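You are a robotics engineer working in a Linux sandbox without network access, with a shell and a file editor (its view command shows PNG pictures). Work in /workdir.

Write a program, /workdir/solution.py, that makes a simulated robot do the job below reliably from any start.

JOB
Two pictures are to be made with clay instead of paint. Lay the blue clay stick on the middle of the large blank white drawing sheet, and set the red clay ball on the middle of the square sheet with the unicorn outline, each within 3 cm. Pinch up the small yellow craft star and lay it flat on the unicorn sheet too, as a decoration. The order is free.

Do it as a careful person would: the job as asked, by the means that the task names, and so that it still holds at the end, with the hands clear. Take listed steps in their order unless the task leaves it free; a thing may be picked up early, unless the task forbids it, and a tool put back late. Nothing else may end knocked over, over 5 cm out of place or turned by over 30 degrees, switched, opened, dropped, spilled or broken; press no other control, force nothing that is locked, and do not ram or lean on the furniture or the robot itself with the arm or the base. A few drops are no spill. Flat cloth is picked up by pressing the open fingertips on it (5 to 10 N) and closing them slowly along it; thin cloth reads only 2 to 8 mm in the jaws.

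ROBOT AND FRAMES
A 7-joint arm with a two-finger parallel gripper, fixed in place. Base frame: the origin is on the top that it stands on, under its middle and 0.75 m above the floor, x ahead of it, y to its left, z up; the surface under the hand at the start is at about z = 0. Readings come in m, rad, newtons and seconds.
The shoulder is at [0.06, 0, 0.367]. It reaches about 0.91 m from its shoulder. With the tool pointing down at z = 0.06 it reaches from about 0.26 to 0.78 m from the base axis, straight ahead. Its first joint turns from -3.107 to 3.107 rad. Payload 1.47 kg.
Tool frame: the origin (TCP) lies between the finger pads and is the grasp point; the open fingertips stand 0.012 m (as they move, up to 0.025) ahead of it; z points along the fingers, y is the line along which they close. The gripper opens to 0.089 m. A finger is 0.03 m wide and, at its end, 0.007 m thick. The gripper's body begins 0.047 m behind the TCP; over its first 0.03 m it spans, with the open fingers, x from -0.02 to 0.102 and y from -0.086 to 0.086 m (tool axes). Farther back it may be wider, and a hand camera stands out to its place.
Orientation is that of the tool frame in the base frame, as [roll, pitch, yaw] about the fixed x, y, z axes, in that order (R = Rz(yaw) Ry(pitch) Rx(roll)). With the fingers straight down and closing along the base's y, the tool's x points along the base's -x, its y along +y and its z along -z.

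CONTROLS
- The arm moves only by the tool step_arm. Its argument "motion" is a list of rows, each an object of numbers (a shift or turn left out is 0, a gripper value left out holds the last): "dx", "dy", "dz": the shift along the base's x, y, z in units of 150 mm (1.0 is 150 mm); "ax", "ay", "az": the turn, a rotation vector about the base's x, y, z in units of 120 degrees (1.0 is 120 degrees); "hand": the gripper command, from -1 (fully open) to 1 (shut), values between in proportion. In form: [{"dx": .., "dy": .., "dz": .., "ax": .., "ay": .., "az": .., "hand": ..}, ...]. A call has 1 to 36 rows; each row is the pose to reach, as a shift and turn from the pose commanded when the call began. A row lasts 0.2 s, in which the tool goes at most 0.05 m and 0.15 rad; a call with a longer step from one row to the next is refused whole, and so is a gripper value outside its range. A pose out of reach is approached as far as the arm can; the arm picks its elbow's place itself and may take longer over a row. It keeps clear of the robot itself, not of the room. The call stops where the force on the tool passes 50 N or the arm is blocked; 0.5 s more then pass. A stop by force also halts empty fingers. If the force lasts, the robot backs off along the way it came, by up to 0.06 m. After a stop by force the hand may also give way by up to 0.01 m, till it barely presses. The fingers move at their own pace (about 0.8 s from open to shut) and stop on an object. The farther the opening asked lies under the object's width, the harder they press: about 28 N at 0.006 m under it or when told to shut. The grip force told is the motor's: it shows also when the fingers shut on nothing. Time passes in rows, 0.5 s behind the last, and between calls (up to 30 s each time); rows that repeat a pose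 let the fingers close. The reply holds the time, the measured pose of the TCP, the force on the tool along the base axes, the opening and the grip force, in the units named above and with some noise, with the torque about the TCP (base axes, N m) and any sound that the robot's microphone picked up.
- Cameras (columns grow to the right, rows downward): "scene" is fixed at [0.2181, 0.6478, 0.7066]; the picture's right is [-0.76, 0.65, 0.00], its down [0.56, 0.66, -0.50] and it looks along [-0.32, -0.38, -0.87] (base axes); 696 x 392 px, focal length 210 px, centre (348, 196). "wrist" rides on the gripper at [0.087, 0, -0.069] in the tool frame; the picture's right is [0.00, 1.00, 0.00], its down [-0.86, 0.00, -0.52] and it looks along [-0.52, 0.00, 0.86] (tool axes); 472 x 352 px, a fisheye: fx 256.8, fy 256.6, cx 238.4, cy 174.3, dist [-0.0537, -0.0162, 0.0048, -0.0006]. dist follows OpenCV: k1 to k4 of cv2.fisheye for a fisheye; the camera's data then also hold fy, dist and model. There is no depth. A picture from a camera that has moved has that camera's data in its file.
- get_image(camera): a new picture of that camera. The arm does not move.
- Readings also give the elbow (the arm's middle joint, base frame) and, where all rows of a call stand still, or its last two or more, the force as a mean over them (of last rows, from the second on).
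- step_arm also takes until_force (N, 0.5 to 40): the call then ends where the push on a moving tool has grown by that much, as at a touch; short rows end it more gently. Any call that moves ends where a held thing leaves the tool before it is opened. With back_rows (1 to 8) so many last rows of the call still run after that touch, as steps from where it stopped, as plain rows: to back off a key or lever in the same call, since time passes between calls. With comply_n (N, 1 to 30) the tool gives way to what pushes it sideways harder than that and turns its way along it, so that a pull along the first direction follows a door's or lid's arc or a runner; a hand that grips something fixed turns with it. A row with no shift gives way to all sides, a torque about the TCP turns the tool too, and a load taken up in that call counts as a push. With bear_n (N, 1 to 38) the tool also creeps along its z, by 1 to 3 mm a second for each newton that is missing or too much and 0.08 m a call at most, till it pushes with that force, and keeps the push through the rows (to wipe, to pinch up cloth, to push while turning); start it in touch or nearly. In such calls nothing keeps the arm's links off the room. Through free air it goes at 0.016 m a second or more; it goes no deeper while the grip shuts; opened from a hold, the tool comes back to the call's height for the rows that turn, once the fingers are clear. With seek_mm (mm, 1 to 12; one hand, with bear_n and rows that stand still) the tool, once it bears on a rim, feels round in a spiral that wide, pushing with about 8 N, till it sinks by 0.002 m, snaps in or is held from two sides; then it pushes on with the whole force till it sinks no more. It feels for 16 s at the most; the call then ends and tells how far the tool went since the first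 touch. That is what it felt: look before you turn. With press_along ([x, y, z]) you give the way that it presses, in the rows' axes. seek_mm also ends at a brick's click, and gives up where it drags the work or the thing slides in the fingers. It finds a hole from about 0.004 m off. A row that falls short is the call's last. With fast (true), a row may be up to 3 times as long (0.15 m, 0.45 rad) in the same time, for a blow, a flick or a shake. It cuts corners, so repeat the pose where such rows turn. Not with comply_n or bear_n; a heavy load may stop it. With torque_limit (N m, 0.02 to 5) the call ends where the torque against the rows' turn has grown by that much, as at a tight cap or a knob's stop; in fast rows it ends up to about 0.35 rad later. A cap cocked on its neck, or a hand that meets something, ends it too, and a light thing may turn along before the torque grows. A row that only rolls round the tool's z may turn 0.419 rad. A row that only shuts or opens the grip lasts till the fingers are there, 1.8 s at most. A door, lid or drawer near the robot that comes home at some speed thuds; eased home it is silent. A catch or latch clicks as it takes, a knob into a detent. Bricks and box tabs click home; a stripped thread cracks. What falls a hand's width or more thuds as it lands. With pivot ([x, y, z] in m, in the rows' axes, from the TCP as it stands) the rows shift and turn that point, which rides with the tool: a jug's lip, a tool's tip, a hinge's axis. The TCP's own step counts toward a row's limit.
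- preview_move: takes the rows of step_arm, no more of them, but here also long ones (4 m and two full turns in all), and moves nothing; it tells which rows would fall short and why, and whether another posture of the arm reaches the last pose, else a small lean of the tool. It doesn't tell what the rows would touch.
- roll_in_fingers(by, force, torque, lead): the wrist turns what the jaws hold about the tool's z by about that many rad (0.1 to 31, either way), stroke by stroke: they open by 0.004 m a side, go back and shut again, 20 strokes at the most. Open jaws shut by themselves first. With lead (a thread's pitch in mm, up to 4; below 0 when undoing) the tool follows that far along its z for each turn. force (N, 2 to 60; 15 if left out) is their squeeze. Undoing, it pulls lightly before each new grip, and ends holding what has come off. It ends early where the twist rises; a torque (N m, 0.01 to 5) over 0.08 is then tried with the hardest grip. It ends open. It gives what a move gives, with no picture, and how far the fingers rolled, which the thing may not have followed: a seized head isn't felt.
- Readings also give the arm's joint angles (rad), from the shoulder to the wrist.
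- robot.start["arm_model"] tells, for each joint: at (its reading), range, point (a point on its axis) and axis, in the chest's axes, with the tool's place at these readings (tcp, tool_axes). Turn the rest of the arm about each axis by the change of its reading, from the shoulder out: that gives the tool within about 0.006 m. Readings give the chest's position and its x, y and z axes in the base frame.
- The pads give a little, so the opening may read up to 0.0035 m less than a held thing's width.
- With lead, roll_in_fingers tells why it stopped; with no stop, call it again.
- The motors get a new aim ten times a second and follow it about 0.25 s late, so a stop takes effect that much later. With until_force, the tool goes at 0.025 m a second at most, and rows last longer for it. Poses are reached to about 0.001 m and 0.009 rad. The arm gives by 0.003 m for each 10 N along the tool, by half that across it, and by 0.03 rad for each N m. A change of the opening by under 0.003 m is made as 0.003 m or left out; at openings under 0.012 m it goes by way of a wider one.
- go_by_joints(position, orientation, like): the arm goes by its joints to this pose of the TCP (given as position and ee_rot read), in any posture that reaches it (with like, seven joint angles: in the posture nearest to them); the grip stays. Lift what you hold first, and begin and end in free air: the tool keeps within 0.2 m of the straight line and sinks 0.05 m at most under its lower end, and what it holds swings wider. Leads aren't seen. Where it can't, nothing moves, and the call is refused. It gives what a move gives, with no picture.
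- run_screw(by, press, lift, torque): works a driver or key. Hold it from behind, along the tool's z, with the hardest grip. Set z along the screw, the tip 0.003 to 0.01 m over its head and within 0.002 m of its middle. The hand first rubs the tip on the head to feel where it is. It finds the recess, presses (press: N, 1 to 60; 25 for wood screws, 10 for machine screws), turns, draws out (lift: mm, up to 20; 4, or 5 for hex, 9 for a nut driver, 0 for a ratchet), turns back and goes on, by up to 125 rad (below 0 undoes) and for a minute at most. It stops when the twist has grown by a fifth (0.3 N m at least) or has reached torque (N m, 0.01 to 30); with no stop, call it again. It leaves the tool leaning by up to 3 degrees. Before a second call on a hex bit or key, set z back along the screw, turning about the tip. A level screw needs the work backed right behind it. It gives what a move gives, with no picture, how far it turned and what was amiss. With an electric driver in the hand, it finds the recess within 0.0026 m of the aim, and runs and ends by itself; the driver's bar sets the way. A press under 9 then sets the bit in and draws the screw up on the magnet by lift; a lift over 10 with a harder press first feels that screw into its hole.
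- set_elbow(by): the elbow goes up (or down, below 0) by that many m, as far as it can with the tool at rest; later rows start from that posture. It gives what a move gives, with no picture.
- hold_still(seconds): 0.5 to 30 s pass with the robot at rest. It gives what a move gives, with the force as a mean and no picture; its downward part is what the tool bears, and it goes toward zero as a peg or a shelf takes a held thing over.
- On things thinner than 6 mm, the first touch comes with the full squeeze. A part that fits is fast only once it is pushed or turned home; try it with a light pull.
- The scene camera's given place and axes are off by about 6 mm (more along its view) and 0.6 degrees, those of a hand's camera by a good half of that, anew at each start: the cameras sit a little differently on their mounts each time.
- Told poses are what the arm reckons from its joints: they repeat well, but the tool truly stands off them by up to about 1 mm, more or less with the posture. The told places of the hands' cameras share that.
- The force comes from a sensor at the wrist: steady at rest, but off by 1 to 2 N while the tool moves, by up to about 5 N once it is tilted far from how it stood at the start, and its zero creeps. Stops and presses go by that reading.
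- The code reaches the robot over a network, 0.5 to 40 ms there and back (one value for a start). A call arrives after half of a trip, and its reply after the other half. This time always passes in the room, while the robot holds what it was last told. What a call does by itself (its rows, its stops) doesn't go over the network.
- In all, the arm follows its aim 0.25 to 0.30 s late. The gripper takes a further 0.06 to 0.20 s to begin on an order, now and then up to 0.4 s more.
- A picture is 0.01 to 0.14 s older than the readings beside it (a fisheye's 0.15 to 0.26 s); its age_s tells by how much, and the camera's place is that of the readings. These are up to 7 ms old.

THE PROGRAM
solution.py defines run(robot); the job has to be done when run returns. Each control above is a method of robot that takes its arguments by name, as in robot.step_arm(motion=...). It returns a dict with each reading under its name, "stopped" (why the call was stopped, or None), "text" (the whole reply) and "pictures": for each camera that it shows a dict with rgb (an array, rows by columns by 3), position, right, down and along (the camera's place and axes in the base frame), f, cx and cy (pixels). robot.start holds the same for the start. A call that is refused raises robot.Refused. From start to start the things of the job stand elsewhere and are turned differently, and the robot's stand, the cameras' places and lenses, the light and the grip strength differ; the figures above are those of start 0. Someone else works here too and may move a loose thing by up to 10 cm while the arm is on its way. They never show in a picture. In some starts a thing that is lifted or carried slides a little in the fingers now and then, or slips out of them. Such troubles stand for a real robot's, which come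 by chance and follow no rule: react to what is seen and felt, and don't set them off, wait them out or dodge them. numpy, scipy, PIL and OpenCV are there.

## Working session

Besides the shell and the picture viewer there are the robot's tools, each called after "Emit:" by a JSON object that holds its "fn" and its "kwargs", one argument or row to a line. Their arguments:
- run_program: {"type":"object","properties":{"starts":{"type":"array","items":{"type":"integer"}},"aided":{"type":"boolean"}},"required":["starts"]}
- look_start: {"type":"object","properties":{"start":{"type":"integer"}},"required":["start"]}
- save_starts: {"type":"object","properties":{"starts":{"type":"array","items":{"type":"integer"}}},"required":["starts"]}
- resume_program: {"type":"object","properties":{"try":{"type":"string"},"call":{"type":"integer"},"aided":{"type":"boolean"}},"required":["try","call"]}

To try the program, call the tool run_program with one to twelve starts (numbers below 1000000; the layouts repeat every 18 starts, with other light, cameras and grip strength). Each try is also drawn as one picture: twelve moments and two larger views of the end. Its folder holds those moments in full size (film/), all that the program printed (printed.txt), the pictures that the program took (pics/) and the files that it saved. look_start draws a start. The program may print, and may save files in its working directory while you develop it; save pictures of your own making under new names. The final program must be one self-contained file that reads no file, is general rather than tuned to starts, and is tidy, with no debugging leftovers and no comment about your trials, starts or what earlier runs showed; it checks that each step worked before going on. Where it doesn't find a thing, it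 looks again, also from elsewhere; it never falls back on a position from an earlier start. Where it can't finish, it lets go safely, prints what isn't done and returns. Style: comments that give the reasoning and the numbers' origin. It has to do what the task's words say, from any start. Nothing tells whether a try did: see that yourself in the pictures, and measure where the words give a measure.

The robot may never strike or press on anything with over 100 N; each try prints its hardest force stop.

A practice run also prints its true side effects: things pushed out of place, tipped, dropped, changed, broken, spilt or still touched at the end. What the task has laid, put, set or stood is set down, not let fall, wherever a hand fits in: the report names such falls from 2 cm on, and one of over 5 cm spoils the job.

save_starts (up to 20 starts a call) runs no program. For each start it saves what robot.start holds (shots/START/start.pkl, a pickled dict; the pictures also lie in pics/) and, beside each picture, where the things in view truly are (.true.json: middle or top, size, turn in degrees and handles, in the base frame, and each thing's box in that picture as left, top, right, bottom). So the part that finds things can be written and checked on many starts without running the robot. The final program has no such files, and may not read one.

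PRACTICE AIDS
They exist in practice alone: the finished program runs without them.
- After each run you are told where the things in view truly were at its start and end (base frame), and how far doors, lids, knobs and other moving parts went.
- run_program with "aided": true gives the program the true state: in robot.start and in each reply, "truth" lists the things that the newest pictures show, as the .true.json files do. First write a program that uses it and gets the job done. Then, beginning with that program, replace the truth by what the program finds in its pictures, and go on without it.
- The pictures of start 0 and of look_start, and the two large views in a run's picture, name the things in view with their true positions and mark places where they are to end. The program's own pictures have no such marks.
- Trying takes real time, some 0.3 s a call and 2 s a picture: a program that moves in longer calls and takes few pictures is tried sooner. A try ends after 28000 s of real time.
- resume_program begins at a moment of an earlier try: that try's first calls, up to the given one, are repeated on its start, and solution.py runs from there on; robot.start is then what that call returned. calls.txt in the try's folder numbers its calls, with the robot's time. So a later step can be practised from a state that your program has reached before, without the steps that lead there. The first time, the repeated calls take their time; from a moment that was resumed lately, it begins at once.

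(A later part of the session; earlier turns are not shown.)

View /workdir/viz/wr0.png

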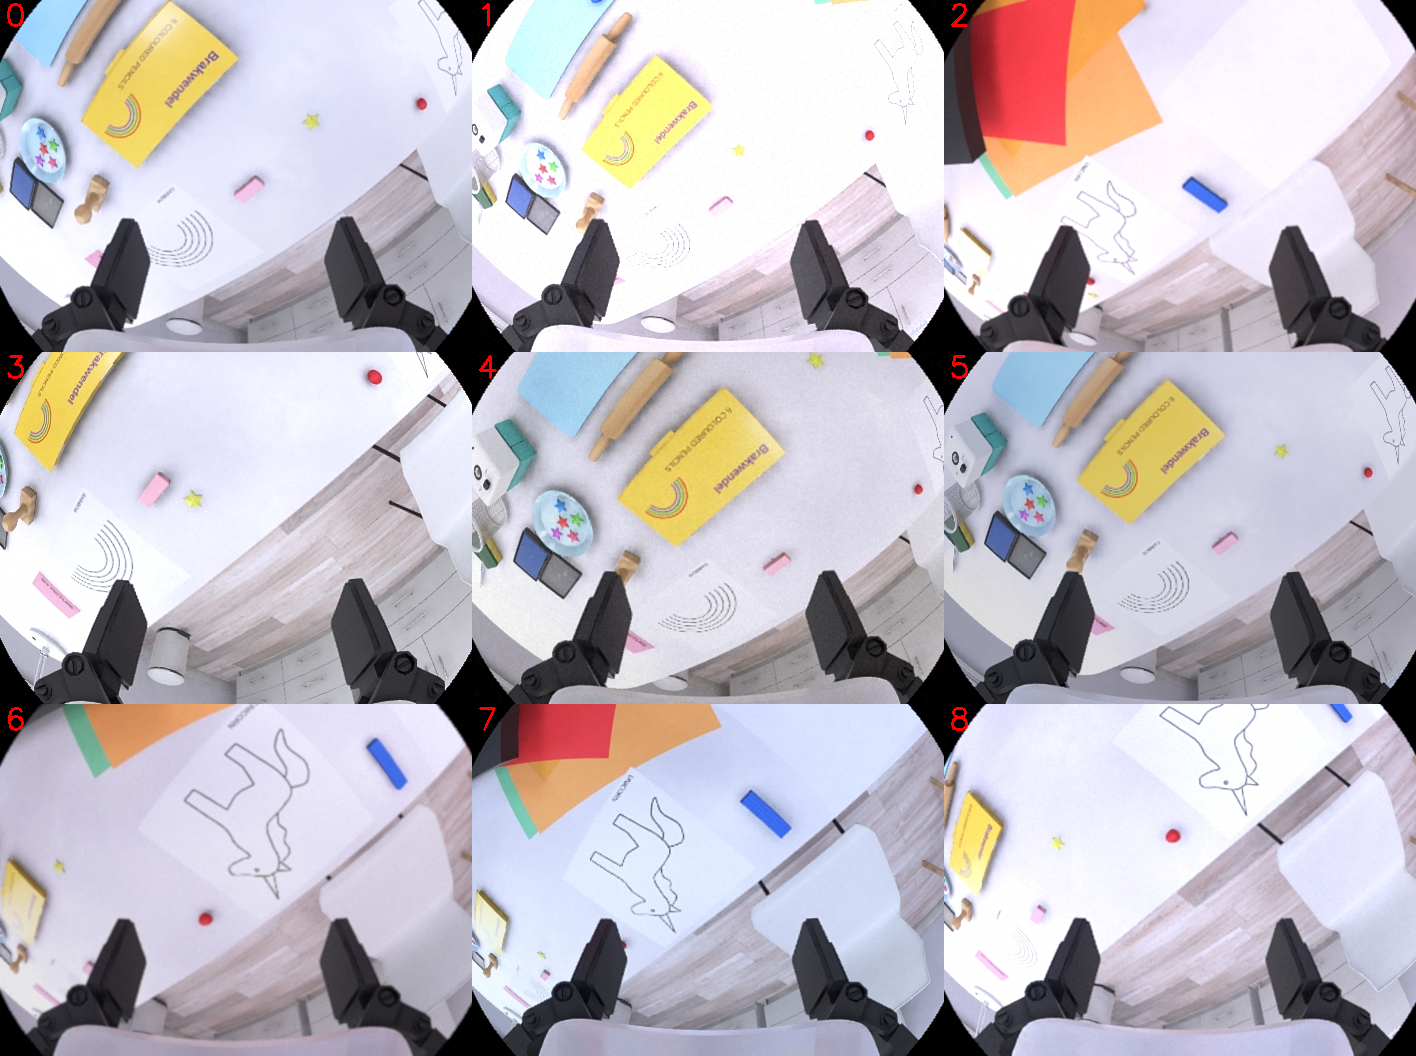

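View /workdir/viz/wr1.png

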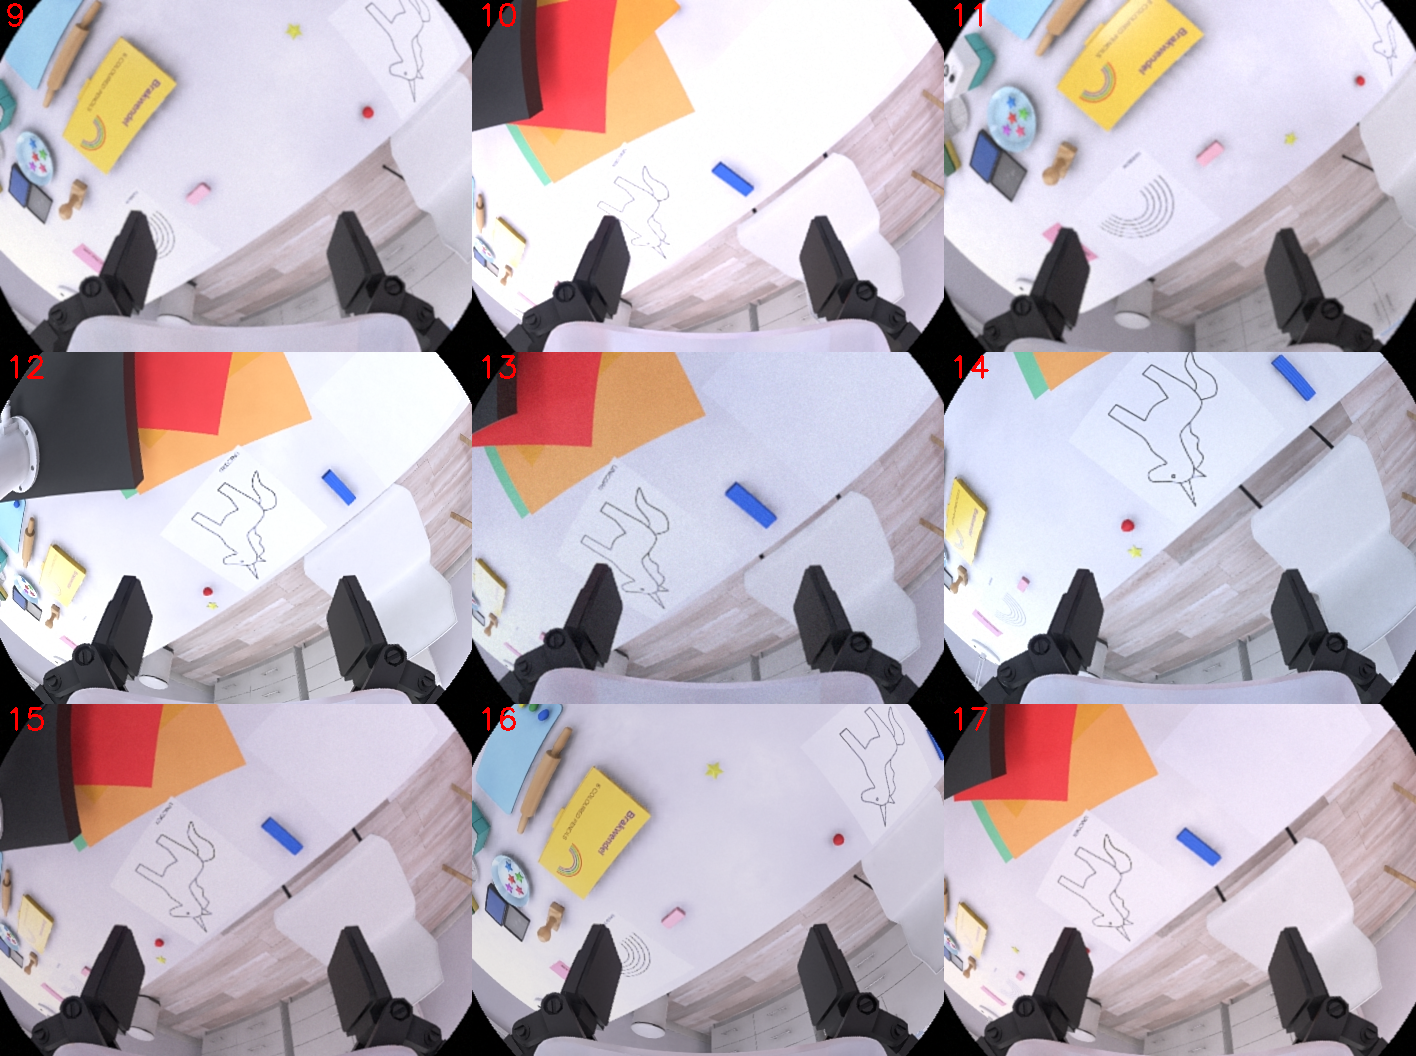

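```bash
cd /workdir; python3 - <<'E'
import json
for i in range(18):
    T=json.load(open(f'shots/{i}/pics/000_scene.true.json'))['things']
    for t in T:
        if t['name'] in('artificial succulent','water glass','pencil','pale paper sheet','paper sheet') and i in (2,12,15): print(i,t)
E
cat > solution.py <<'E'
import numpy as np, pickle
from scipy.spatial.transform import Rotation as Rot

def Rz(a): return Rot.from_rotvec([0,0,a]).as_matrix()
DOWN=np.diag([1.,-1.,-1.])
class A:
    def __init__(s,r): s.r=r; s.last=r.start; s.shots=[]
    def pose(s): return np.array(s.last['position']),Rot.from_euler('xyz',s.last['ee_rot']).as_matrix()
    def move(s,p,R,hand=None,**k):
        p0,R0=s.pose(); d=np.array(p)-p0; w=Rot.from_matrix(R@R0.T).as_rotvec()
        n=int(max(np.linalg.norm(d)/0.04,np.linalg.norm(w)/0.13))+1
        rows=[]
        for i in range(1,n+1):
            f=i/n
            row=dict(zip(('dx','dy','dz','ax','ay','az'),map(float,np.r_[d*f/0.15,w*f/np.radians(120)])))
            if hand is not None: row['hand']=hand
            rows.append(row)
        s.last=s.r.step_arm(motion=rows,**k)
        print('move',np.round(p,3),s.last['position'],s.last['joint angles'],s.last['stopped'],list(s.last.get('pictures',{})))
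    def snap(s,c='wrist'):
        r=s.r.get_image(camera=c); s.shots.append((c,r['pictures'][c],r.get('truth')))
        return r
def run(robot):
    a=A(robot)
    a.shots.append(('scene',robot.start['pictures']['scene'],robot.start.get('truth')))
    p,R=a.pose()
    a.move([p[0],p[1],0.32],R)
    def R_(yaw,tilt=0): return Rz(yaw)@DOWN@Rot.from_rotvec([0,tilt,0]).as_matrix()
    az=0.6
    r=robot.go_by_joints(position=[0.45*np.cos(az),0.45*np.sin(az),0.32],orientation=list(Rot.from_matrix(R_(az+np.pi/2)).as_euler('xyz')),like=[az,0,0,2.2,0,1.0,-1.57])
    print(r['text']); a.last=r
    print(a.snap()['text'])
    a.move([0.35,0.35,0.32],R_(0.8)); a.snap()
    a.move([0.10,0.55,0.32],R_(1.4)); a.snap()
    a.move([0.10,0.55,0.32],R_(1.4,0.5)); a.snap()
    a.move([0.06,0.58,0.2],R_(1.4,0.0)); a.snap(); a.snap('scene')
    a.move([0.06,0.58,0.12],R_(1.4,0.0)); a.snap(); a.snap('scene')
    a.move([0.06,0.58,0.05],R_(1.4,0.0)); a.snap()
    a.move([0.14,0.50,0.05],R_(1.4,0.0)); a.snap()
    a.move([0.14,0.50,0.2],R_(2.5,0.0)); a.snap()
    a.move([0.14,0.50,0.2],R_(4.0,0.0)); a.snap()
    a.move([0.2,0.40,0.2],R_(2.0,0.0)); a.snap()
    a.move([0.2,0.40,0.2],R_(-0.6,0.0)); a.snap()
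    pickle.dump(a.shots,open('shots.pkl','wb'))
E
```

```text
2 {'name': 'pale paper sheet', 'centre': [0.105, 0.268, 0.0], 'corners': [[0.141, 0.447, 0.0], [-0.051, 0.361, 0.0], [0.07, 0.09, 0.001], [0.262, 0.175, 0.001]], 'top_z': 0.001, 'own_corners': [[0.07, 0.09, 0.001], [0.262, 0.175, 0.001], [0.141, 0.447, 0.0], [-0.051, 0.361, 0.0]], 'lies_open': 1.0, 'box': [302, 175, 441, 266]}
2 {'name': 'paper sheet', 'centre': [0.111, 0.237, 0.0], 'corners': [[0.143, 0.416, 0.0], [-0.047, 0.328, 0.0], [0.078, 0.058, 0.0], [0.269, 0.147, 0.0]], 'top_z': 0.0, 'own_corners': [[0.078, 0.058, 0.0], [0.269, 0.147, 0.0], [0.143, 0.416, 0.0], [-0.047, 0.328, 0.0]], 'lies_open': 1.0, 'box': [292, 166, 327, 214]}
2 {'name': 'paper sheet', 'centre': [0.009, 0.251, 0.001], 'corners': [[-0.006, 0.431, 0.008], [-0.167, 0.298, 0.001], [0.023, 0.07, 0.0], [0.185, 0.204, 0.001]], 'top_z': 0.008, 'own_corners': [[0.023, 0.07, 0.0], [0.185, 0.204, 0.001], [-0.006, 0.431, 0.008], [-0.167, 0.298, 0.001]], 'lies_open': 1.0, 'box': [335, 149, 463, 219]}
2 {'name': 'pencil', 'centre': [-0.131, 0.559, 0.003], 'size': [0.187, 0.008, 0.007], 'yaw': 130.0, 'tilt': 0, 'foot_top_z': [0.0, 0.007], 'box': [500, 217, 586, 229]}
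2 {'name': 'artificial succulent', 'centre': [-0.171, 0.415, 0.087], 'size': [0.161, 0.185, 0.173], 'yaw': -45.0, 'tilt': 0, 'foot_top_z': [0.0, 0.173]}
2 {'name': 'paper sheet', 'centre': [0.041, 0.181, 0.001], 'corners': [[0.169, 0.31, 0.001], [-0.038, 0.345, 0.001], [-0.088, 0.053, 0.0], [0.119, 0.017, 0.0]], 'top_z': 0.002, 'own_corners': [[-0.088, 0.053, 0.0], [0.119, 0.017, 0.0], [0.169, 0.31, 0.001], [-0.038, 0.345, 0.001]], 'lies_open': 1.0, 'box': [309, 149, 439, 231]}
2 {'name': 'paper sheet', 'centre': [-0.053, 0.223, 0.0], 'corners': [[-0.059, 0.404, 0.0], [-0.226, 0.278, 0.0], [-0.047, 0.041, 0.0], [0.121, 0.168, 0.001]], 'top_z': 0.001, 'own_corners': [[-0.047, 0.041, 0.0], [0.121, 0.168, 0.001], [-0.059, 0.404, 0.0], [-0.226, 0.278, 0.0]], 'lies_open': 1.0, 'box': [397, 136, 465, 200]}
2 {'name': 'water glass', 'centre': [-0.272, 0.561, 0.066], 'size': [0.062, 0.06, 0.132], 'yaw': -45.0, 'tilt': 0, 'foot_top_z': [0.0, 0.132], 'box': [577, 143, 630, 194]}
12 {'name': 'pale paper sheet', 'centre': [0.035, 0.268, 0.0], 'corners': [[0.07, 0.447, 0.0], [-0.122, 0.361, 0.0], [-0.001, 0.09, 0.001], [0.191, 0.175, 0.001]], 'top_z': 0.001, 'own_corners': [[-0.001, 0.09, 0.001], [0.191, 0.175, 0.001], [0.07, 0.447, 0.0], [-0.122, 0.361, 0.0]], 'lies_open': 1.0, 'box': [300, 187, 433, 251]}
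12 {'name': 'paper sheet', 'centre': [0.04, 0.237, 0.0], 'corners': [[0.073, 0.416, 0.0], [-0.118, 0.328, 0.0], [0.008, 0.058, 0.0], [0.198, 0.147, 0.0]], 'top_z': 0.0, 'own_corners': [[0.008, 0.058, 0.0], [0.198, 0.147, 0.0], [0.073, 0.416, 0.0], [-0.118, 0.328, 0.0]], 'lies_open': 1.0, 'box': [289, 180, 314, 215]}
12 {'name': 'paper sheet', 'centre': [-0.062, 0.251, 0.001], 'corners': [[-0.076, 0.431, 0.008], [-0.237, 0.298, 0.001], [-0.048, 0.07, 0.0], [0.114, 0.204, 0.001]], 'top_z': 0.008, 'own_corners': [[-0.048, 0.07, 0.0], [0.114, 0.204, 0.001], [-0.076, 0.431, 0.008], [-0.237, 0.298, 0.001]], 'lies_open': 1.0, 'box': [331, 146, 453, 206]}
12 {'name': 'paper sheet', 'centre': [-0.03, 0.181, 0.001], 'corners': [[0.099, 0.31, 0.001], [-0.108, 0.345, 0.001], [-0.158, 0.053, 0.0], [0.049, 0.017, 0.0]], 'top_z': 0.002, 'own_corners': [[-0.158, 0.053, 0.0], [0.049, 0.017, 0.0], [0.099, 0.31, 0.001], [-0.108, 0.345, 0.001]], 'lies_open': 1.0, 'box': [333, 146, 429, 224]}
12 {'name': 'paper sheet', 'centre': [-0.123, 0.223, 0.0], 'corners': [[-0.129, 0.405, 0.0], [-0.297, 0.278, 0.0], [-0.117, 0.041, 0.0], [0.05, 0.168, 0.001]], 'top_z': 0.001, 'own_corners': [[-0.117, 0.041, 0.0], [0.05, 0.168, 0.001], [-0.129, 0.405, 0.0], [-0.297, 0.278, 0.0]], 'lies_open': 1.0, 'box': [384, 132, 453, 188]}
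12 {'name': 'artificial succulent', 'centre': [-0.241, 0.415, 0.087], 'size': [0.161, 0.185, 0.173], 'yaw': -45.0, 'tilt': 0, 'foot_top_z': [0.0, 0.173], 'box': [458, 105, 526, 172]}
15 {'name': 'pale paper sheet', 'centre': [0.035, 0.268, 0.0], 'corners': [[0.07, 0.447, 0.0], [-0.122, 0.361, 0.0], [-0.001, 0.09, 0.001], [0.191, 0.175, 0.001]], 'top_z': 0.001, 'own_corners': [[-0.001, 0.09, 0.001], [0.191, 0.175, 0.001], [0.07, 0.447, 0.0], [-0.122, 0.361, 0.0]], 'lies_open': 1.0, 'box': [308, 179, 437, 253]}
15 {'name': 'paper sheet', 'centre': [0.04, 0.237, 0.0], 'corners': [[0.073, 0.416, 0.0], [-0.118, 0.328, 0.0], [0.008, 0.058, 0.0], [0.198, 0.147, 0.0]], 'top_z': 0.0, 'own_corners': [[0.008, 0.058, 0.0], [0.198, 0.147, 0.0], [0.073, 0.416, 0.0], [-0.118, 0.328, 0.0]], 'lies_open': 1.0, 'box': [300, 172, 329, 199]}
15 {'name': 'paper sheet', 'centre': [-0.062, 0.251, 0.001], 'corners': [[-0.076, 0.43, 0.008], [-0.237, 0.298, 0.001], [-0.048, 0.07, 0.0], [0.114, 0.204, 0.001]], 'top_z': 0.008, 'own_corners': [[-0.048, 0.07, 0.0], [0.114, 0.204, 0.001], [-0.076, 0.43, 0.008], [-0.237, 0.298, 0.001]], 'lies_open': 1.0, 'box': [339, 155, 459, 218]}
15 {'name': 'paper sheet', 'centre': [-0.03, 0.181, 0.001], 'corners': [[0.099, 0.31, 0.001], [-0.108, 0.345, 0.001], [-0.158, 0.053, 0.0], [0.049, 0.017, 0.0]], 'top_z': 0.002, 'own_corners': [[-0.158, 0.053, 0.0], [0.049, 0.017, 0.0], [0.099, 0.31, 0.001], [-0.108, 0.345, 0.001]], 'lies_open': 1.0, 'box': [342, 151, 439, 219]}
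15 {'name': 'artificial succulent', 'centre': [-0.241, 0.415, 0.087], 'size': [0.161, 0.185, 0.173], 'yaw': -45.0, 'tilt': 0, 'foot_top_z': [0.0, 0.173], 'box': [479, 126, 548, 194]}
15 {'name': 'paper sheet', 'centre': [-0.123, 0.223, 0.0], 'corners': [[-0.129, 0.404, 0.0], [-0.297, 0.278, 0.0], [-0.117, 0.041, 0.0], [0.05, 0.168, 0.001]], 'top_z': 0.001, 'own_corners': [[-0.117, 0.041, 0.0], [0.05, 0.168, 0.001], [-0.129, 0.404, 0.0], [-0.297, 0.278, 0.0]], 'lies_open': 1.0, 'box': [401, 144, 467, 203]}
15 {'name': 'pencil', 'centre': [-0.202, 0.559, 0.003], 'size': [0.187, 0.008, 0.007], 'yaw': 130.0, 'tilt': 0, 'foot_top_z': [0.0, 0.007], 'box': [494, 220, 581, 239]}
```

Emit:
{"fn": "run_program", "kwargs": {
  "starts": [1,10,13],
  "aided": true
}}

```text
start 1: the program ran to its end; ended at 32 s after 27 calls; force stops 0; side effects: none; picture: runs/002_start1/film.png
truly, at the start (base frame, m): clay stick middle [0.283, 0.467, 0.005]; drawing sheet middle [0.099, 0.58, 0.0], its own corners [[0.147, 0.405, 0.0], [0.281, 0.567, 0.0], [0.051, 0.756, 0.0], [-0.082, 0.594, 0.0]], 100% lying open; clay ball middle [0.509, 0.241, 0.008]; unicorn outline sheet middle [0.368, 0.311, 0.0], its own corners [[0.219, 0.303, 0.001], [0.375, 0.163, 0.0], [0.516, 0.319, 0.0], [0.36, 0.46, 0.0]], 100% lying open; craft star middle [0.55, 0.006, 0.003], turned 131.0 degrees; pencil tin lid middle [0.503, -0.148, 0.017], turned to -0.0 degrees (shut 0.0, open 115.0); pencil tin middle [0.506, -0.145, 0.008], turned -45.0 degrees; small rolling pin middle [0.404, -0.218, 0.015], turned -42.0 degrees; eraser middle [0.658, -0.021, 0.006], turned -45.0 degrees; clay ball middle [0.291, -0.203, 0.012]; clay ball middle [0.267, -0.225, 0.013]; rubber stamp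 middle [0.665, -0.268, 0.039], turned -35.0 degrees; clay ball middle [0.247, -0.252, 0.013]; modelling board middle [0.318, -0.297, 0.003], turned -43.0 degrees; sharpener switch middle [0.465, -0.422, 0.102], slid to 0.0 (shut 0.0, open 0.012); craft star middle [0.576, -0.339, 0.007], turned 29.0 degrees
truly, at the end (base frame, m): clay stick middle [0.283, 0.467, 0.005]; drawing sheet middle [0.099, 0.58, 0.0], its own corners [[0.147, 0.405, 0.0], [0.281, 0.567, 0.0], [0.051, 0.756, 0.0], [-0.082, 0.594, 0.0]], 100% lying open; unicorn outline sheet middle [0.368, 0.311, 0.0], its own corners [[0.219, 0.303, 0.001], [0.375, 0.163, 0.0], [0.516, 0.319, 0.0], [0.36, 0.46, 0.0]], 100% lying open; pale paper sheet middle [0.141, 0.233, 0.0], its own corners [[0.105, 0.055, 0.001], [0.297, 0.14, 0.001], [0.176, 0.411, 0.0], [-0.016, 0.326, 0.0]], 100% lying open; paper sheet middle [0.146, 0.202, 0.0], its own corners [[0.114, 0.023, 0.0], [0.304, 0.112, 0.0], [0.179, 0.381, 0.0], [-0.012, 0.292, 0.0]], 100% lying open; paper sheet middle [0.044, 0.216, 0.001], its own corners [[0.058, 0.034, 0.0], [0.22, 0.168, 0.001], [0.03, 0.395, 0.008], [-0.131, 0.263, 0.001]], 100% lying open; paper sheet middle [0.076, 0.146, 0.001], its own corners [[-0.052, 0.017, 0.0], [0.155, -0.018, 0.0], [0.205, 0.274, 0.001], [-0.002, 0.31, 0.001]], 100% lying open; paper sheet middle [-0.017, 0.187, 0.0], its own corners [[-0.011, 0.006, 0.0], [0.156, 0.132, 0.001], [-0.023, 0.369, 0.0], [-0.191, 0.242, 0.0]], 100% lying open; artificial succulent middle [-0.135, 0.38, 0.087], turned -45.0 degrees; pencil middle [-0.096, 0.523, 0.003], turned 130.0 degrees
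truly, parts that move: pencil tin lid turns from 0 (shut) to 115 (open) degrees: -0 at the start, -0 to -0 on the way, -0 at the end; sharpener switch slides from 0 (shut) to 12 (open) mm: 0 at the start, 0 to 0 on the way, 0 at the end
move [ 0.461 -0.044  0.32 ] [0.4606, -0.0443, 0.32] [-1.614, -0.874, 1.19, 2.225, 0.808, 1.403, 2.37] None []
t: 5.8
position: [0.3711, 0.2544, 0.3198]
ee_rot: [-3.138, -0.002, 2.177]
force: [-0.3, 0.1, 0.5]
torque: [-0.01, -0.04, 0.0]
grip_width: 0.0888
grip_force: 0.1
joint angles: [0.593, -0.215, 0.086, 2.288, 0.024, 1.07, -1.511]
elbow: [0.0479, -0.0021, 0.664]
chest position: [-0.0001, -0.0, 0.3671]
chest axes: [[1.0, 0.0, 0.0], [0.0, 1.0, 0.0], [0.0, 0.0, 1.0]]
taken
move [0.35 0.35 0.32] [0.35, 0.35, 0.3202] [0.578, -0.038, 0.298, 2.103, 0.01, 1.082, 0.079] None []
move [0.1  0.55 0.32] [0.1009, 0.5502, 0.3204] [1.014, 0.323, 0.559, 1.702, -0.187, 1.173, 0.223] None []
move [0.1  0.55 0.32] [0.0989, 0.5495, 0.3197] [0.93, 0.003, 0.574, 2.264, -0.129, 0.375, 0.208] None []
move [0.06 0.58 0.2 ] [0.0602, 0.5797, 0.1996] [1.122, 0.569, 0.532, 1.726, -0.344, 0.941, 0.389] None []
move [0.06 0.58 0.12] [0.0603, 0.5795, 0.1201] [1.164, 0.705, 0.468, 1.754, -0.424, 0.784, 0.438] None []
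move [0.06 0.58 0.05] [0.0601, 0.581, 0.0498] [1.218, 0.853, 0.394, 1.717, -0.49, 0.672, 0.485] None []
move [0.14 0.5  0.05] [0.14, 0.4994, 0.0505] [1.005, 0.675, 0.384, 2.059, -0.517, 0.496, 0.375] None []
move [0.14 0.5  0.2 ] [0.1399, 0.5002, 0.2] [0.627, 0.419, 0.84, 2.049, -0.417, 0.85, -0.799] None []
move [0.14 0.5  0.2 ] [0.1407, 0.5001, 0.2001] [0.408, 0.574, 1.103, 2.033, -0.649, 0.934, -2.14] None []
move [0.2 0.4 0.2] [0.1998, 0.3997, 0.1992] [0.279, 0.079, 0.956, 2.395, -0.101, 0.698, -0.684] None []
move [0.2 0.4 0.2] [0.1997, 0.4, 0.2003] [0.463, 0.061, 0.773, 2.393, -0.072, 0.7, 1.885] None []

start 10: the program ran to its end; ended at 27 s after 27 calls; force stops 0; side effects: none; picture: runs/002_start10/film.png
truly, at the start (base frame, m): clay stick middle [0.283, 0.467, 0.005]; drawing sheet middle [0.099, 0.58, 0.0], its own corners [[0.147, 0.405, 0.0], [0.281, 0.567, 0.0], [0.051, 0.756, 0.0], [-0.082, 0.594, 0.0]], 100% lying open; clay ball middle [0.509, 0.241, 0.008]; unicorn outline sheet middle [0.368, 0.311, 0.0], its own corners [[0.219, 0.303, 0.001], [0.375, 0.163, 0.0], [0.516, 0.319, 0.0], [0.36, 0.46, 0.0]], 100% lying open; craft star middle [0.44, 0.196, 0.003], turned 179.0 degrees; pale paper sheet middle [0.141, 0.233, 0.0], its own corners [[0.105, 0.055, 0.001], [0.297, 0.14, 0.001], [0.176, 0.411, 0.0], [-0.016, 0.326, 0.0]], 100% lying open; paper sheet middle [0.146, 0.202, 0.0], its own corners [[0.114, 0.023, 0.0], [0.304, 0.112, 0.0], [0.179, 0.381, 0.0], [-0.012, 0.292, 0.0]], 100% lying open; paper sheet middle [0.044, 0.216, 0.001], its own corners [[0.058, 0.034, 0.0], [0.22, 0.168, 0.001], [0.03, 0.395, 0.008], [-0.131, 0.263, 0.001]], 100% lying open; artificial succulent middle [-0.135, 0.38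, 0.087], turned -45.0 degrees; pencil middle [-0.096, 0.523, 0.003], turned 130.0 degrees; paper sheet middle [0.076, 0.146, 0.001], its own corners [[-0.052, 0.017, 0.0], [0.155, -0.018, 0.0], [0.205, 0.274, 0.001], [-0.002, 0.31, 0.001]], 100% lying open; paper sheet middle [-0.017, 0.187, 0.0], its own corners [[-0.011, 0.006, 0.0], [0.156, 0.132, 0.001], [-0.023, 0.369, 0.0], [-0.191, 0.242, 0.0]], 100% lying open
truly, at the end (base frame, m): clay stick middle [0.283, 0.467, 0.005]; drawing sheet middle [0.099, 0.58, 0.0], its own corners [[0.147, 0.405, 0.0], [0.281, 0.567, 0.0], [0.051, 0.756, 0.0], [-0.082, 0.594, 0.0]], 100% lying open; clay ball middle [0.509, 0.241, 0.008]; unicorn outline sheet middle [0.368, 0.311, 0.0], its own corners [[0.219, 0.303, 0.001], [0.375, 0.163, 0.0], [0.516, 0.319, 0.0], [0.36, 0.46, 0.0]], 100% lying open; craft star middle [0.44, 0.196, 0.003], turned 179.0 degrees; pale paper sheet middle [0.141, 0.233, 0.0], its own corners [[0.105, 0.055, 0.001], [0.297, 0.14, 0.001], [0.176, 0.411, 0.0], [-0.016, 0.326, 0.0]], 100% lying open; paper sheet middle [0.146, 0.202, 0.0], its own corners [[0.114, 0.023, 0.0], [0.304, 0.112, 0.0], [0.179, 0.381, 0.0], [-0.012, 0.292, 0.0]], 100% lying open; paper sheet middle [0.044, 0.216, 0.001], its own corners [[0.058, 0.034, 0.0], [0.22, 0.168, 0.001], [0.03, 0.395, 0.008], [-0.131, 0.263, 0.001]], 100% lying open; paper sheet middle [0.076, 0.146, 0.001], its own corners [[-0.052, 0.017, 0.0], [0.155, -0.018, 0.0], [0.205, 0.274, 0.001], [-0.002, 0.31, 0.001]], 100% lying open; paper sheet middle [-0.017, 0.187, 0.0], its own corners [[-0.011, 0.006, 0.0], [0.156, 0.132, 0.001], [-0.023, 0.369, 0.0], [-0.191, 0.242, 0.0]], 100% lying open; artificial succulent middle [-0.135, 0.38, 0.087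], turned -45.0 degrees; pencil middle [-0.096, 0.523, 0.003], turned 130.0 degrees
move [0.161 0.435 0.32 ] [0.1605, 0.4352, 0.3204] [1.229, -0.07, 0.112, 2.138, 0.009, 1.07, -1.806] None []
t: 2.5
position: [0.3713, 0.2538, 0.3197]
ee_rot: [-3.138, -0.002, 2.171]
force: [0.3, 0.1, 0.2]
torque: [-0.01, 0.05, 0.01]
grip_width: 0.0889
grip_force: 0.0
joint angles: [0.634, -0.215, 0.047, 2.29, 0.014, 1.07, -1.499]
elbow: [0.05, -0.0051, 0.6638]
chest position: [-0.0, -0.0001, 0.367]
chest axes: [[1.0, -0.0001, 0.0], [0.0001, 1.0, 0.0], [0.0, 0.0, 1.0]]
taken
move [0.35 0.35 0.32] [0.35, 0.3502, 0.3198] [0.621, -0.037, 0.257, 2.101, 0.007, 1.082, 0.073] None []
move [0.1  0.55 0.32] [0.1003, 0.5504, 0.3201] [1.005, 0.323, 0.571, 1.705, -0.188, 1.166, 0.229] None []
move [0.1  0.55 0.32] [0.1002, 0.5496, 0.3203] [0.922, 0.005, 0.583, 2.257, -0.141, 0.387, 0.222] None []
move [0.06 0.58 0.2 ] [0.0594, 0.5801, 0.1997] [1.115, 0.571, 0.541, 1.726, -0.347, 0.941, 0.394] None []
move [0.06 0.58 0.12] [0.0595, 0.5803, 0.1205] [1.159, 0.709, 0.475, 1.752, -0.429, 0.782, 0.443] None []
move [0.06 0.58 0.05] [0.061, 0.5801, 0.05] [1.211, 0.853, 0.401, 1.719, -0.501, 0.674, 0.48] None []
move [0.14 0.5  0.05] [0.1395, 0.4995, 0.0498] [0.998, 0.681, 0.393, 2.054, -0.52, 0.501, 0.377] None []
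move [0.14 0.5  0.2 ] [0.14, 0.5001, 0.2003] [0.616, 0.417, 0.85, 2.056, -0.421, 0.843, -0.794] None []
move [0.14 0.5  0.2 ] [0.14, 0.5003, 0.1997] [0.41, 0.579, 1.105, 2.03, -0.656, 0.941, -2.124] None []
move [0.2 0.4 0.2] [0.2007, 0.3995, 0.2] [0.272, 0.082, 0.962, 2.388, -0.103, 0.709, -0.691] None []
move [0.2 0.4 0.2] [0.1992, 0.4001, 0.2001] [0.469, 0.063, 0.766, 2.391, -0.068, 0.703, 1.883] None []

start 13: the program ran to its end; ended at 29 s after 27 calls; force stops 0; side effects: none; picture: runs/002_start13/film.png
truly, at the start (base frame, m): clay stick middle [0.283, 0.467, 0.005]; drawing sheet middle [0.099, 0.58, 0.0], its own corners [[0.147, 0.405, 0.0], [0.281, 0.567, 0.0], [0.051, 0.756, 0.0], [-0.082, 0.594, 0.0]], 100% lying open; clay ball middle [0.509, 0.241, 0.008]; unicorn outline sheet middle [0.368, 0.311, 0.0], its own corners [[0.219, 0.303, 0.001], [0.375, 0.163, 0.0], [0.516, 0.319, 0.0], [0.36, 0.46, 0.0]], 100% lying open; craft star middle [0.493, 0.193, 0.003], turned 81.0 degrees; pale paper sheet middle [0.141, 0.233, 0.0], its own corners [[0.105, 0.055, 0.001], [0.297, 0.14, 0.001], [0.176, 0.411, 0.0], [-0.016, 0.326, 0.0]], 100% lying open; paper sheet middle [0.146, 0.202, 0.0], its own corners [[0.114, 0.023, 0.0], [0.304, 0.112, 0.0], [0.179, 0.381, 0.0], [-0.012, 0.292, 0.0]], 100% lying open; paper sheet middle [0.044, 0.216, 0.001], its own corners [[0.058, 0.034, 0.0], [0.22, 0.168, 0.001], [0.03, 0.395, 0.008], [-0.131, 0.263, 0.001]], 100% lying open; paper sheet middle [0.076, 0.146, 0.001], its own corners [[-0.052, 0.017, 0.0], [0.155, -0.018, 0.0], [0.205, 0.274, 0.001], [-0.002, 0.31, 0.001]], 100% lying open; pencil middle [-0.096, 0.523, 0.003], turned 130.0 degrees; paper sheet middle [-0.017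, 0.187, 0.0], its own corners [[-0.011, 0.006, 0.0], [0.156, 0.132, 0.001], [-0.023, 0.369, 0.0], [-0.191, 0.242, 0.0]], 100% lying open; artificial succulent middle [-0.135, 0.38, 0.087], turned -45.0 degrees
truly, at the end (base frame, m): clay stick middle [0.283, 0.467, 0.005]; drawing sheet middle [0.099, 0.58, 0.0], its own corners [[0.147, 0.405, 0.0], [0.281, 0.567, 0.0], [0.051, 0.756, 0.0], [-0.082, 0.594, 0.0]], 100% lying open; clay ball middle [0.509, 0.241, 0.008]; unicorn outline sheet middle [0.368, 0.311, 0.0], its own corners [[0.219, 0.303, 0.001], [0.375, 0.163, 0.0], [0.516, 0.319, 0.0], [0.36, 0.46, 0.0]], 100% lying open; craft star middle [0.493, 0.193, 0.003], turned 81.0 degrees; pale paper sheet middle [0.141, 0.233, 0.0], its own corners [[0.105, 0.055, 0.001], [0.297, 0.14, 0.001], [0.176, 0.411, 0.0], [-0.016, 0.326, 0.0]], 100% lying open; paper sheet middle [0.146, 0.202, 0.0], its own corners [[0.114, 0.023, 0.0], [0.304, 0.112, 0.0], [0.179, 0.381, 0.0], [-0.012, 0.292, 0.0]], 100% lying open; paper sheet middle [0.044, 0.216, 0.001], its own corners [[0.058, 0.034, 0.0], [0.22, 0.168, 0.001], [0.03, 0.395, 0.008], [-0.131, 0.263, 0.001]], 100% lying open; paper sheet middle [0.076, 0.146, 0.001], its own corners [[-0.052, 0.017, 0.0], [0.155, -0.018, 0.0], [0.205, 0.274, 0.001], [-0.002, 0.31, 0.001]], 100% lying open; paper sheet middle [-0.017, 0.187, 0.0], its own corners [[-0.011, 0.006, 0.0], [0.156, 0.132, 0.001], [-0.023, 0.369, 0.0], [-0.191, 0.242, 0.0]], 100% lying open; pencil middle [-0.096, 0.523, 0.003], turned 130.0 degrees; artificial succulent middle [-0.135, 0.38, 0.087], turned -45.0 degrees
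move [0.232 0.416 0.32 ] [0.2313, 0.4152, 0.3198] [1.054, -0.059, 0.122, 2.129, 0.009, 1.072, -1.969] None []
t: 2.4
position: [0.3723, 0.2534, 0.3197]
ee_rot: [-3.142, -0.002, 2.171]
force: [-0.3, 0.2, 0.2]
torque: [-0.04, -0.06, 0.0]
grip_width: 0.0887
grip_force: 0.1
joint angles: [0.766, -0.215, -0.08, 2.29, -0.017, 1.066, -1.477]
elbow: [0.0551, -0.0109, 0.664]
chest position: [-0.0001, 0.0001, 0.367]
chest axes: [[1.0, -0.0001, 0.0], [0.0001, 1.0, 0.0], [0.0, 0.0, 1.0]]
taken
move [0.35 0.35 0.32] [0.3487, 0.3508, 0.3204] [0.749, -0.04, 0.133, 2.105, 0.005, 1.079, 0.082] None []
move [0.1  0.55 0.32] [0.1014, 0.5496, 0.3206] [1.094, 0.3, 0.459, 1.714, -0.143, 1.157, 0.192] None []
move [0.1  0.55 0.32] [0.0992, 0.5506, 0.3199] [1.038, 0.01, 0.468, 2.248, -0.14, 0.398, 0.218] None []
move [0.06 0.58 0.2 ] [0.0595, 0.5793, 0.1988] [1.223, 0.541, 0.408, 1.733, -0.262, 0.922, 0.337] None []
move [0.06 0.58 0.12] [0.0602, 0.5803, 0.1207] [1.255, 0.679, 0.361, 1.759, -0.328, 0.763, 0.38] None []
move [0.06 0.58 0.05] [0.0595, 0.5799, 0.0499] [1.293, 0.826, 0.305, 1.735, -0.384, 0.635, 0.424] None []
move [0.14 0.5  0.05] [0.1404, 0.4998, 0.0505] [1.091, 0.658, 0.302, 2.061, -0.403, 0.48, 0.293] None []
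move [0.14 0.5  0.2 ] [0.1398, 0.5004, 0.1994] [0.735, 0.379, 0.719, 2.053, -0.337, 0.831, -0.855] None []
move [0.14 0.5  0.2 ] [0.1402, 0.4999, 0.2002] [0.492, 0.489, 0.993, 2.049, -0.539, 0.88, -2.211] None []
move [0.2 0.4 0.2] [0.2006, 0.3998, 0.1999] [0.433, 0.068, 0.798, 2.389, -0.068, 0.703, -0.709] None []
move [0.2 0.4 0.2] [0.1996, 0.4004, 0.2002] [0.574, 0.061, 0.658, 2.386, -0.051, 0.707, 1.868] None []
```

```bash
cd /workdir; ls runs/002_start1 runs/002_start1/*/; cat runs/002_start1/calls.txt | cut -c1-200 | head; cat > mont.py <<'E'
import pickle,cv2,numpy as np,sys
def montage(ims,cols,size=(472,352)):
    out=[]
    for i,im in enumerate(ims):
        im=cv2.resize(np.ascontiguousarray(im),size,interpolation=cv2.INTER_AREA) if im.shape[1::-1]!=size else im.copy()
        cv2.putText(im,str(i),(5,25),0,.8,(0,0,255),2); out.append(im)
    while len(out)%cols: out.append(np.zeros_like(out[0]))
    return np.vstack([np.hstack(out[j:j+cols]) for j in range(0,len(out),cols)])
if __name__=='__main__':
    S=pickle.load(open(sys.argv[1]+'/shots.pkl','rb'))
    cv2.imwrite(sys.argv[2],montage([s[1]['rgb'][:,:,::-1] for s in S],4,(400,298)))
E
for s in 1 10 13; do python3 mont.py runs/002_start$s viz/m$s.png; done
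```

```text
runs/002_start1:
calls.txt
film
film.png
pics
printed.txt
shots.pkl
solution.py

runs/002_start1/film/:
00_0s.png
01_6s.png
02_6s.png
03_11s.png
04_14s.png
05_14s.png
06_15s.png
07_15s.png
08_20s.png
09_27s.png
10_27s.png
11_32s.png

runs/002_start1/pics/:
000_scene.json
000_scene.png
000_wrist.json
000_wrist.png
004_wrist.json
004_wrist.png
006_wrist.json
006_wrist.png
009_wrist.json
009_wrist.png
011_wrist.json
011_wrist.png
013_wrist.json
013_wrist.png
014_scene.json
014_scene.png
016_wrist.json
016_wrist.png
017_scene.json
017_scene.png
019_wrist.json
019_wrist.png
021_wrist.json
021_wrist.png
023_wrist.json
023_wrist.png
026_wrist.json
026_wrist.png
029_wrist.json
029_wrist.png
031_wrist.json
031_wrist.png
1 0.8 s step_arm
2 5.8 s go_by_joints
3 5.8 s get_image
4 8.6 s step_arm
5 8.6 s get_image
6 10.9 s step_arm
7 11.0 s get_image
8 12.5 s step_arm
9 12.5 s get_image
10 14.1 s step_arm
```

View /workdir/viz/m1.png

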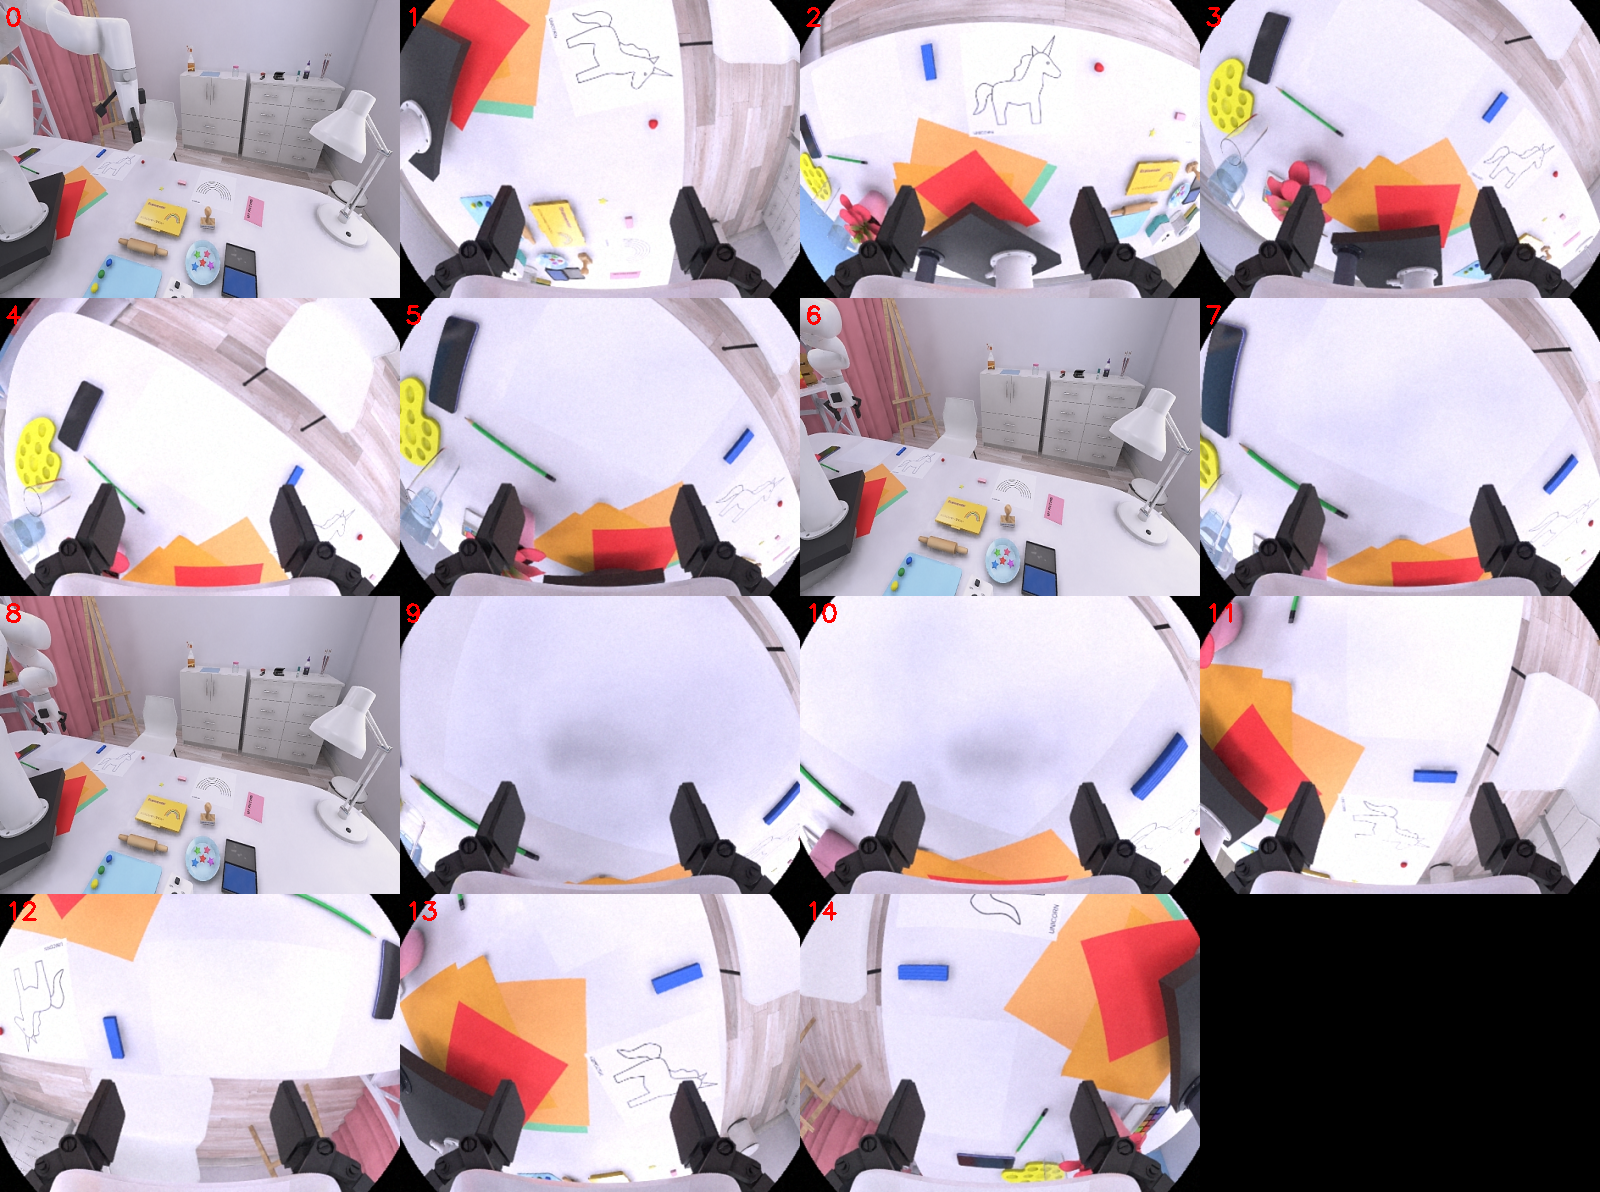

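View /workdir/runs/002_start1/film.png

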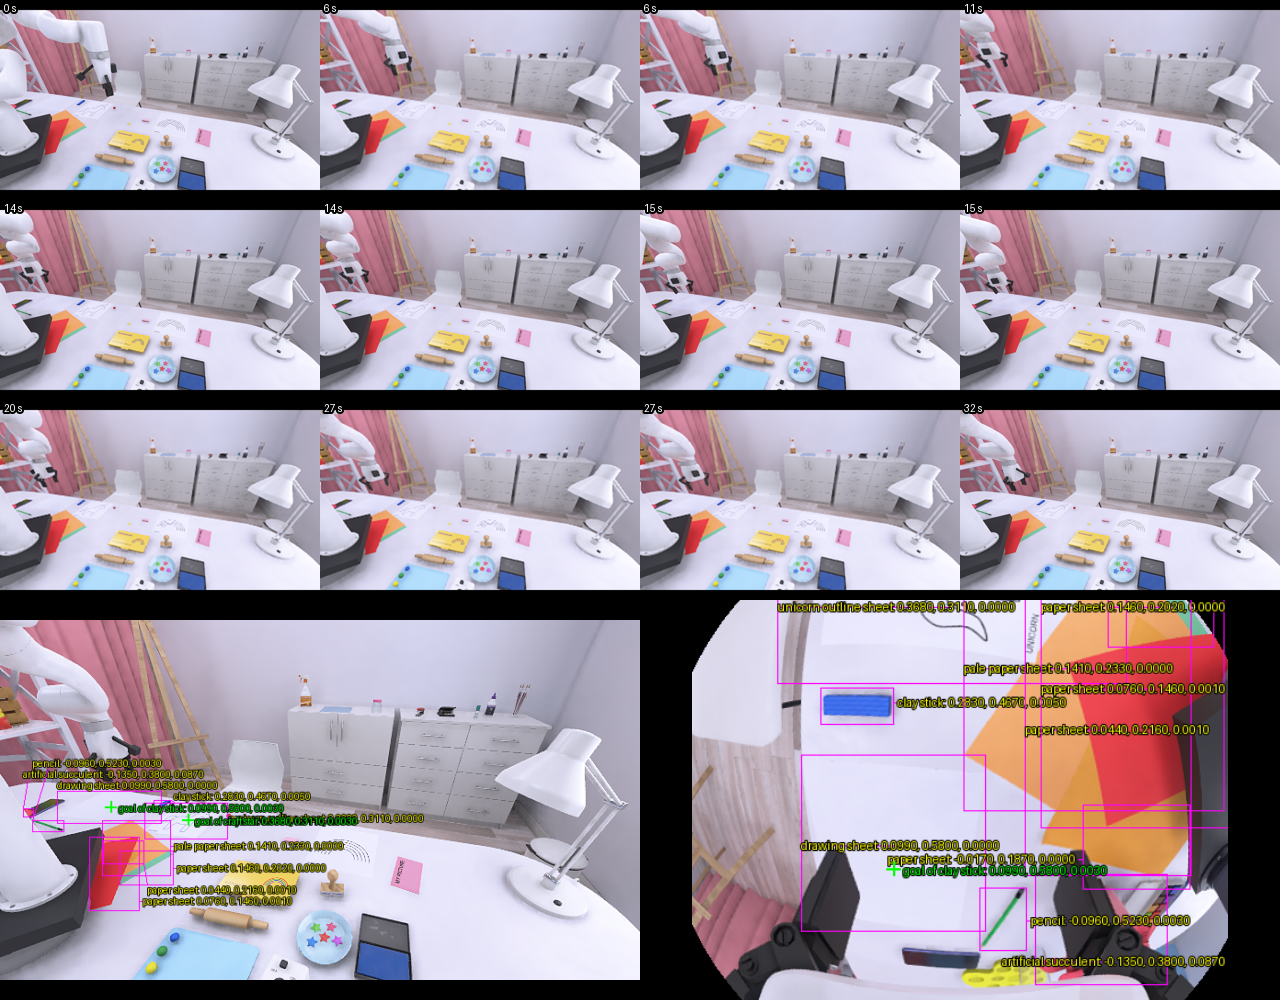

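```bash
cd /workdir; cat > geo.py <<'E'
import numpy as np, cv2
def project(cam,P):
    d=np.asarray(P,float)-cam['position']
    x,y,z=d@cam['right'],d@cam['down'],d@cam['along']
    if cam.get('model')=='fisheye':
        r=np.hypot(x,y)+1e-12; th=np.arctan2(r,z); k=cam['dist']; t2=th*th
        td=th*(1+t2*(k[0]+t2*(k[1]+t2*(k[2]+t2*k[3]))))
        return cam['cx']+cam['f']*td*x/r, cam['cy']+cam['fy']*td*y/r, th<1.08
    zz=np.maximum(z,1e-6)
    return cam['cx']+cam['f']*x/zz, cam['cy']+cam['f']*y/zz, z>0.05
def top(cam,x0,x1,y0,y1,res=0.002,z=0.):
    xs=np.arange(x0,x1,res); ys=np.arange(y0,y1,res)
    X,Y=np.meshgrid(xs,ys)
    u,v,ok=project(cam,np.dstack([X,Y,np.full_like(X,z)]))
    h,w=cam['rgb'].shape[:2]
    ok&=(u>1)&(u<w-2)&(v>1)&(v<h-2)
    im=cv2.remap(cam['rgb'].astype(np.float32),u.astype(np.float32),v.astype(np.float32),cv2.INTER_LINEAR)
    im[~ok]=0
    return im,ok
E
cat > t1.py <<'E'
import pickle,sys
from geo import *
from mont import montage
S=pickle.load(open(sys.argv[1]+'/shots.pkl','rb'))
ims=[]
for i in (2,3,4,5,7,9,11,12):
    im,ok=top(S[i][1],-0.2,0.6,0.1,0.85)
    white=(im.min(2)>150)&(im.max(2)-im.min(2)<45)
    w=cv2.erode(white.astype(np.float32),np.ones((5,5)))
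    b=lambda s:cv2.GaussianBlur(im*w[...,None],(0,0),s)/(cv2.GaussianBlur(w,(0,0),s)[...,None]+1e-6)
    hp=(b(1.2)-b(12))*w[...,None]
    ims.append(np.clip(128+hp*25,0,255).astype(np.uint8)[::-1,:,::-1])
cv2.imwrite(sys.argv[2],montage(ims,4,(400,375)))
E
python3 t1.py runs/002_start1 viz/a.png; python3 t1.py runs/002_start10 viz/b.png;python3 t1.py runs/002_start13 viz/c.png; python3 -c "
import cv2,numpy as np
cv2.imwrite('viz/a.png',np.vstack([cv2.imread(f'viz/{k}.png') for k in 'abc']))"
```

```text
(no output)
```

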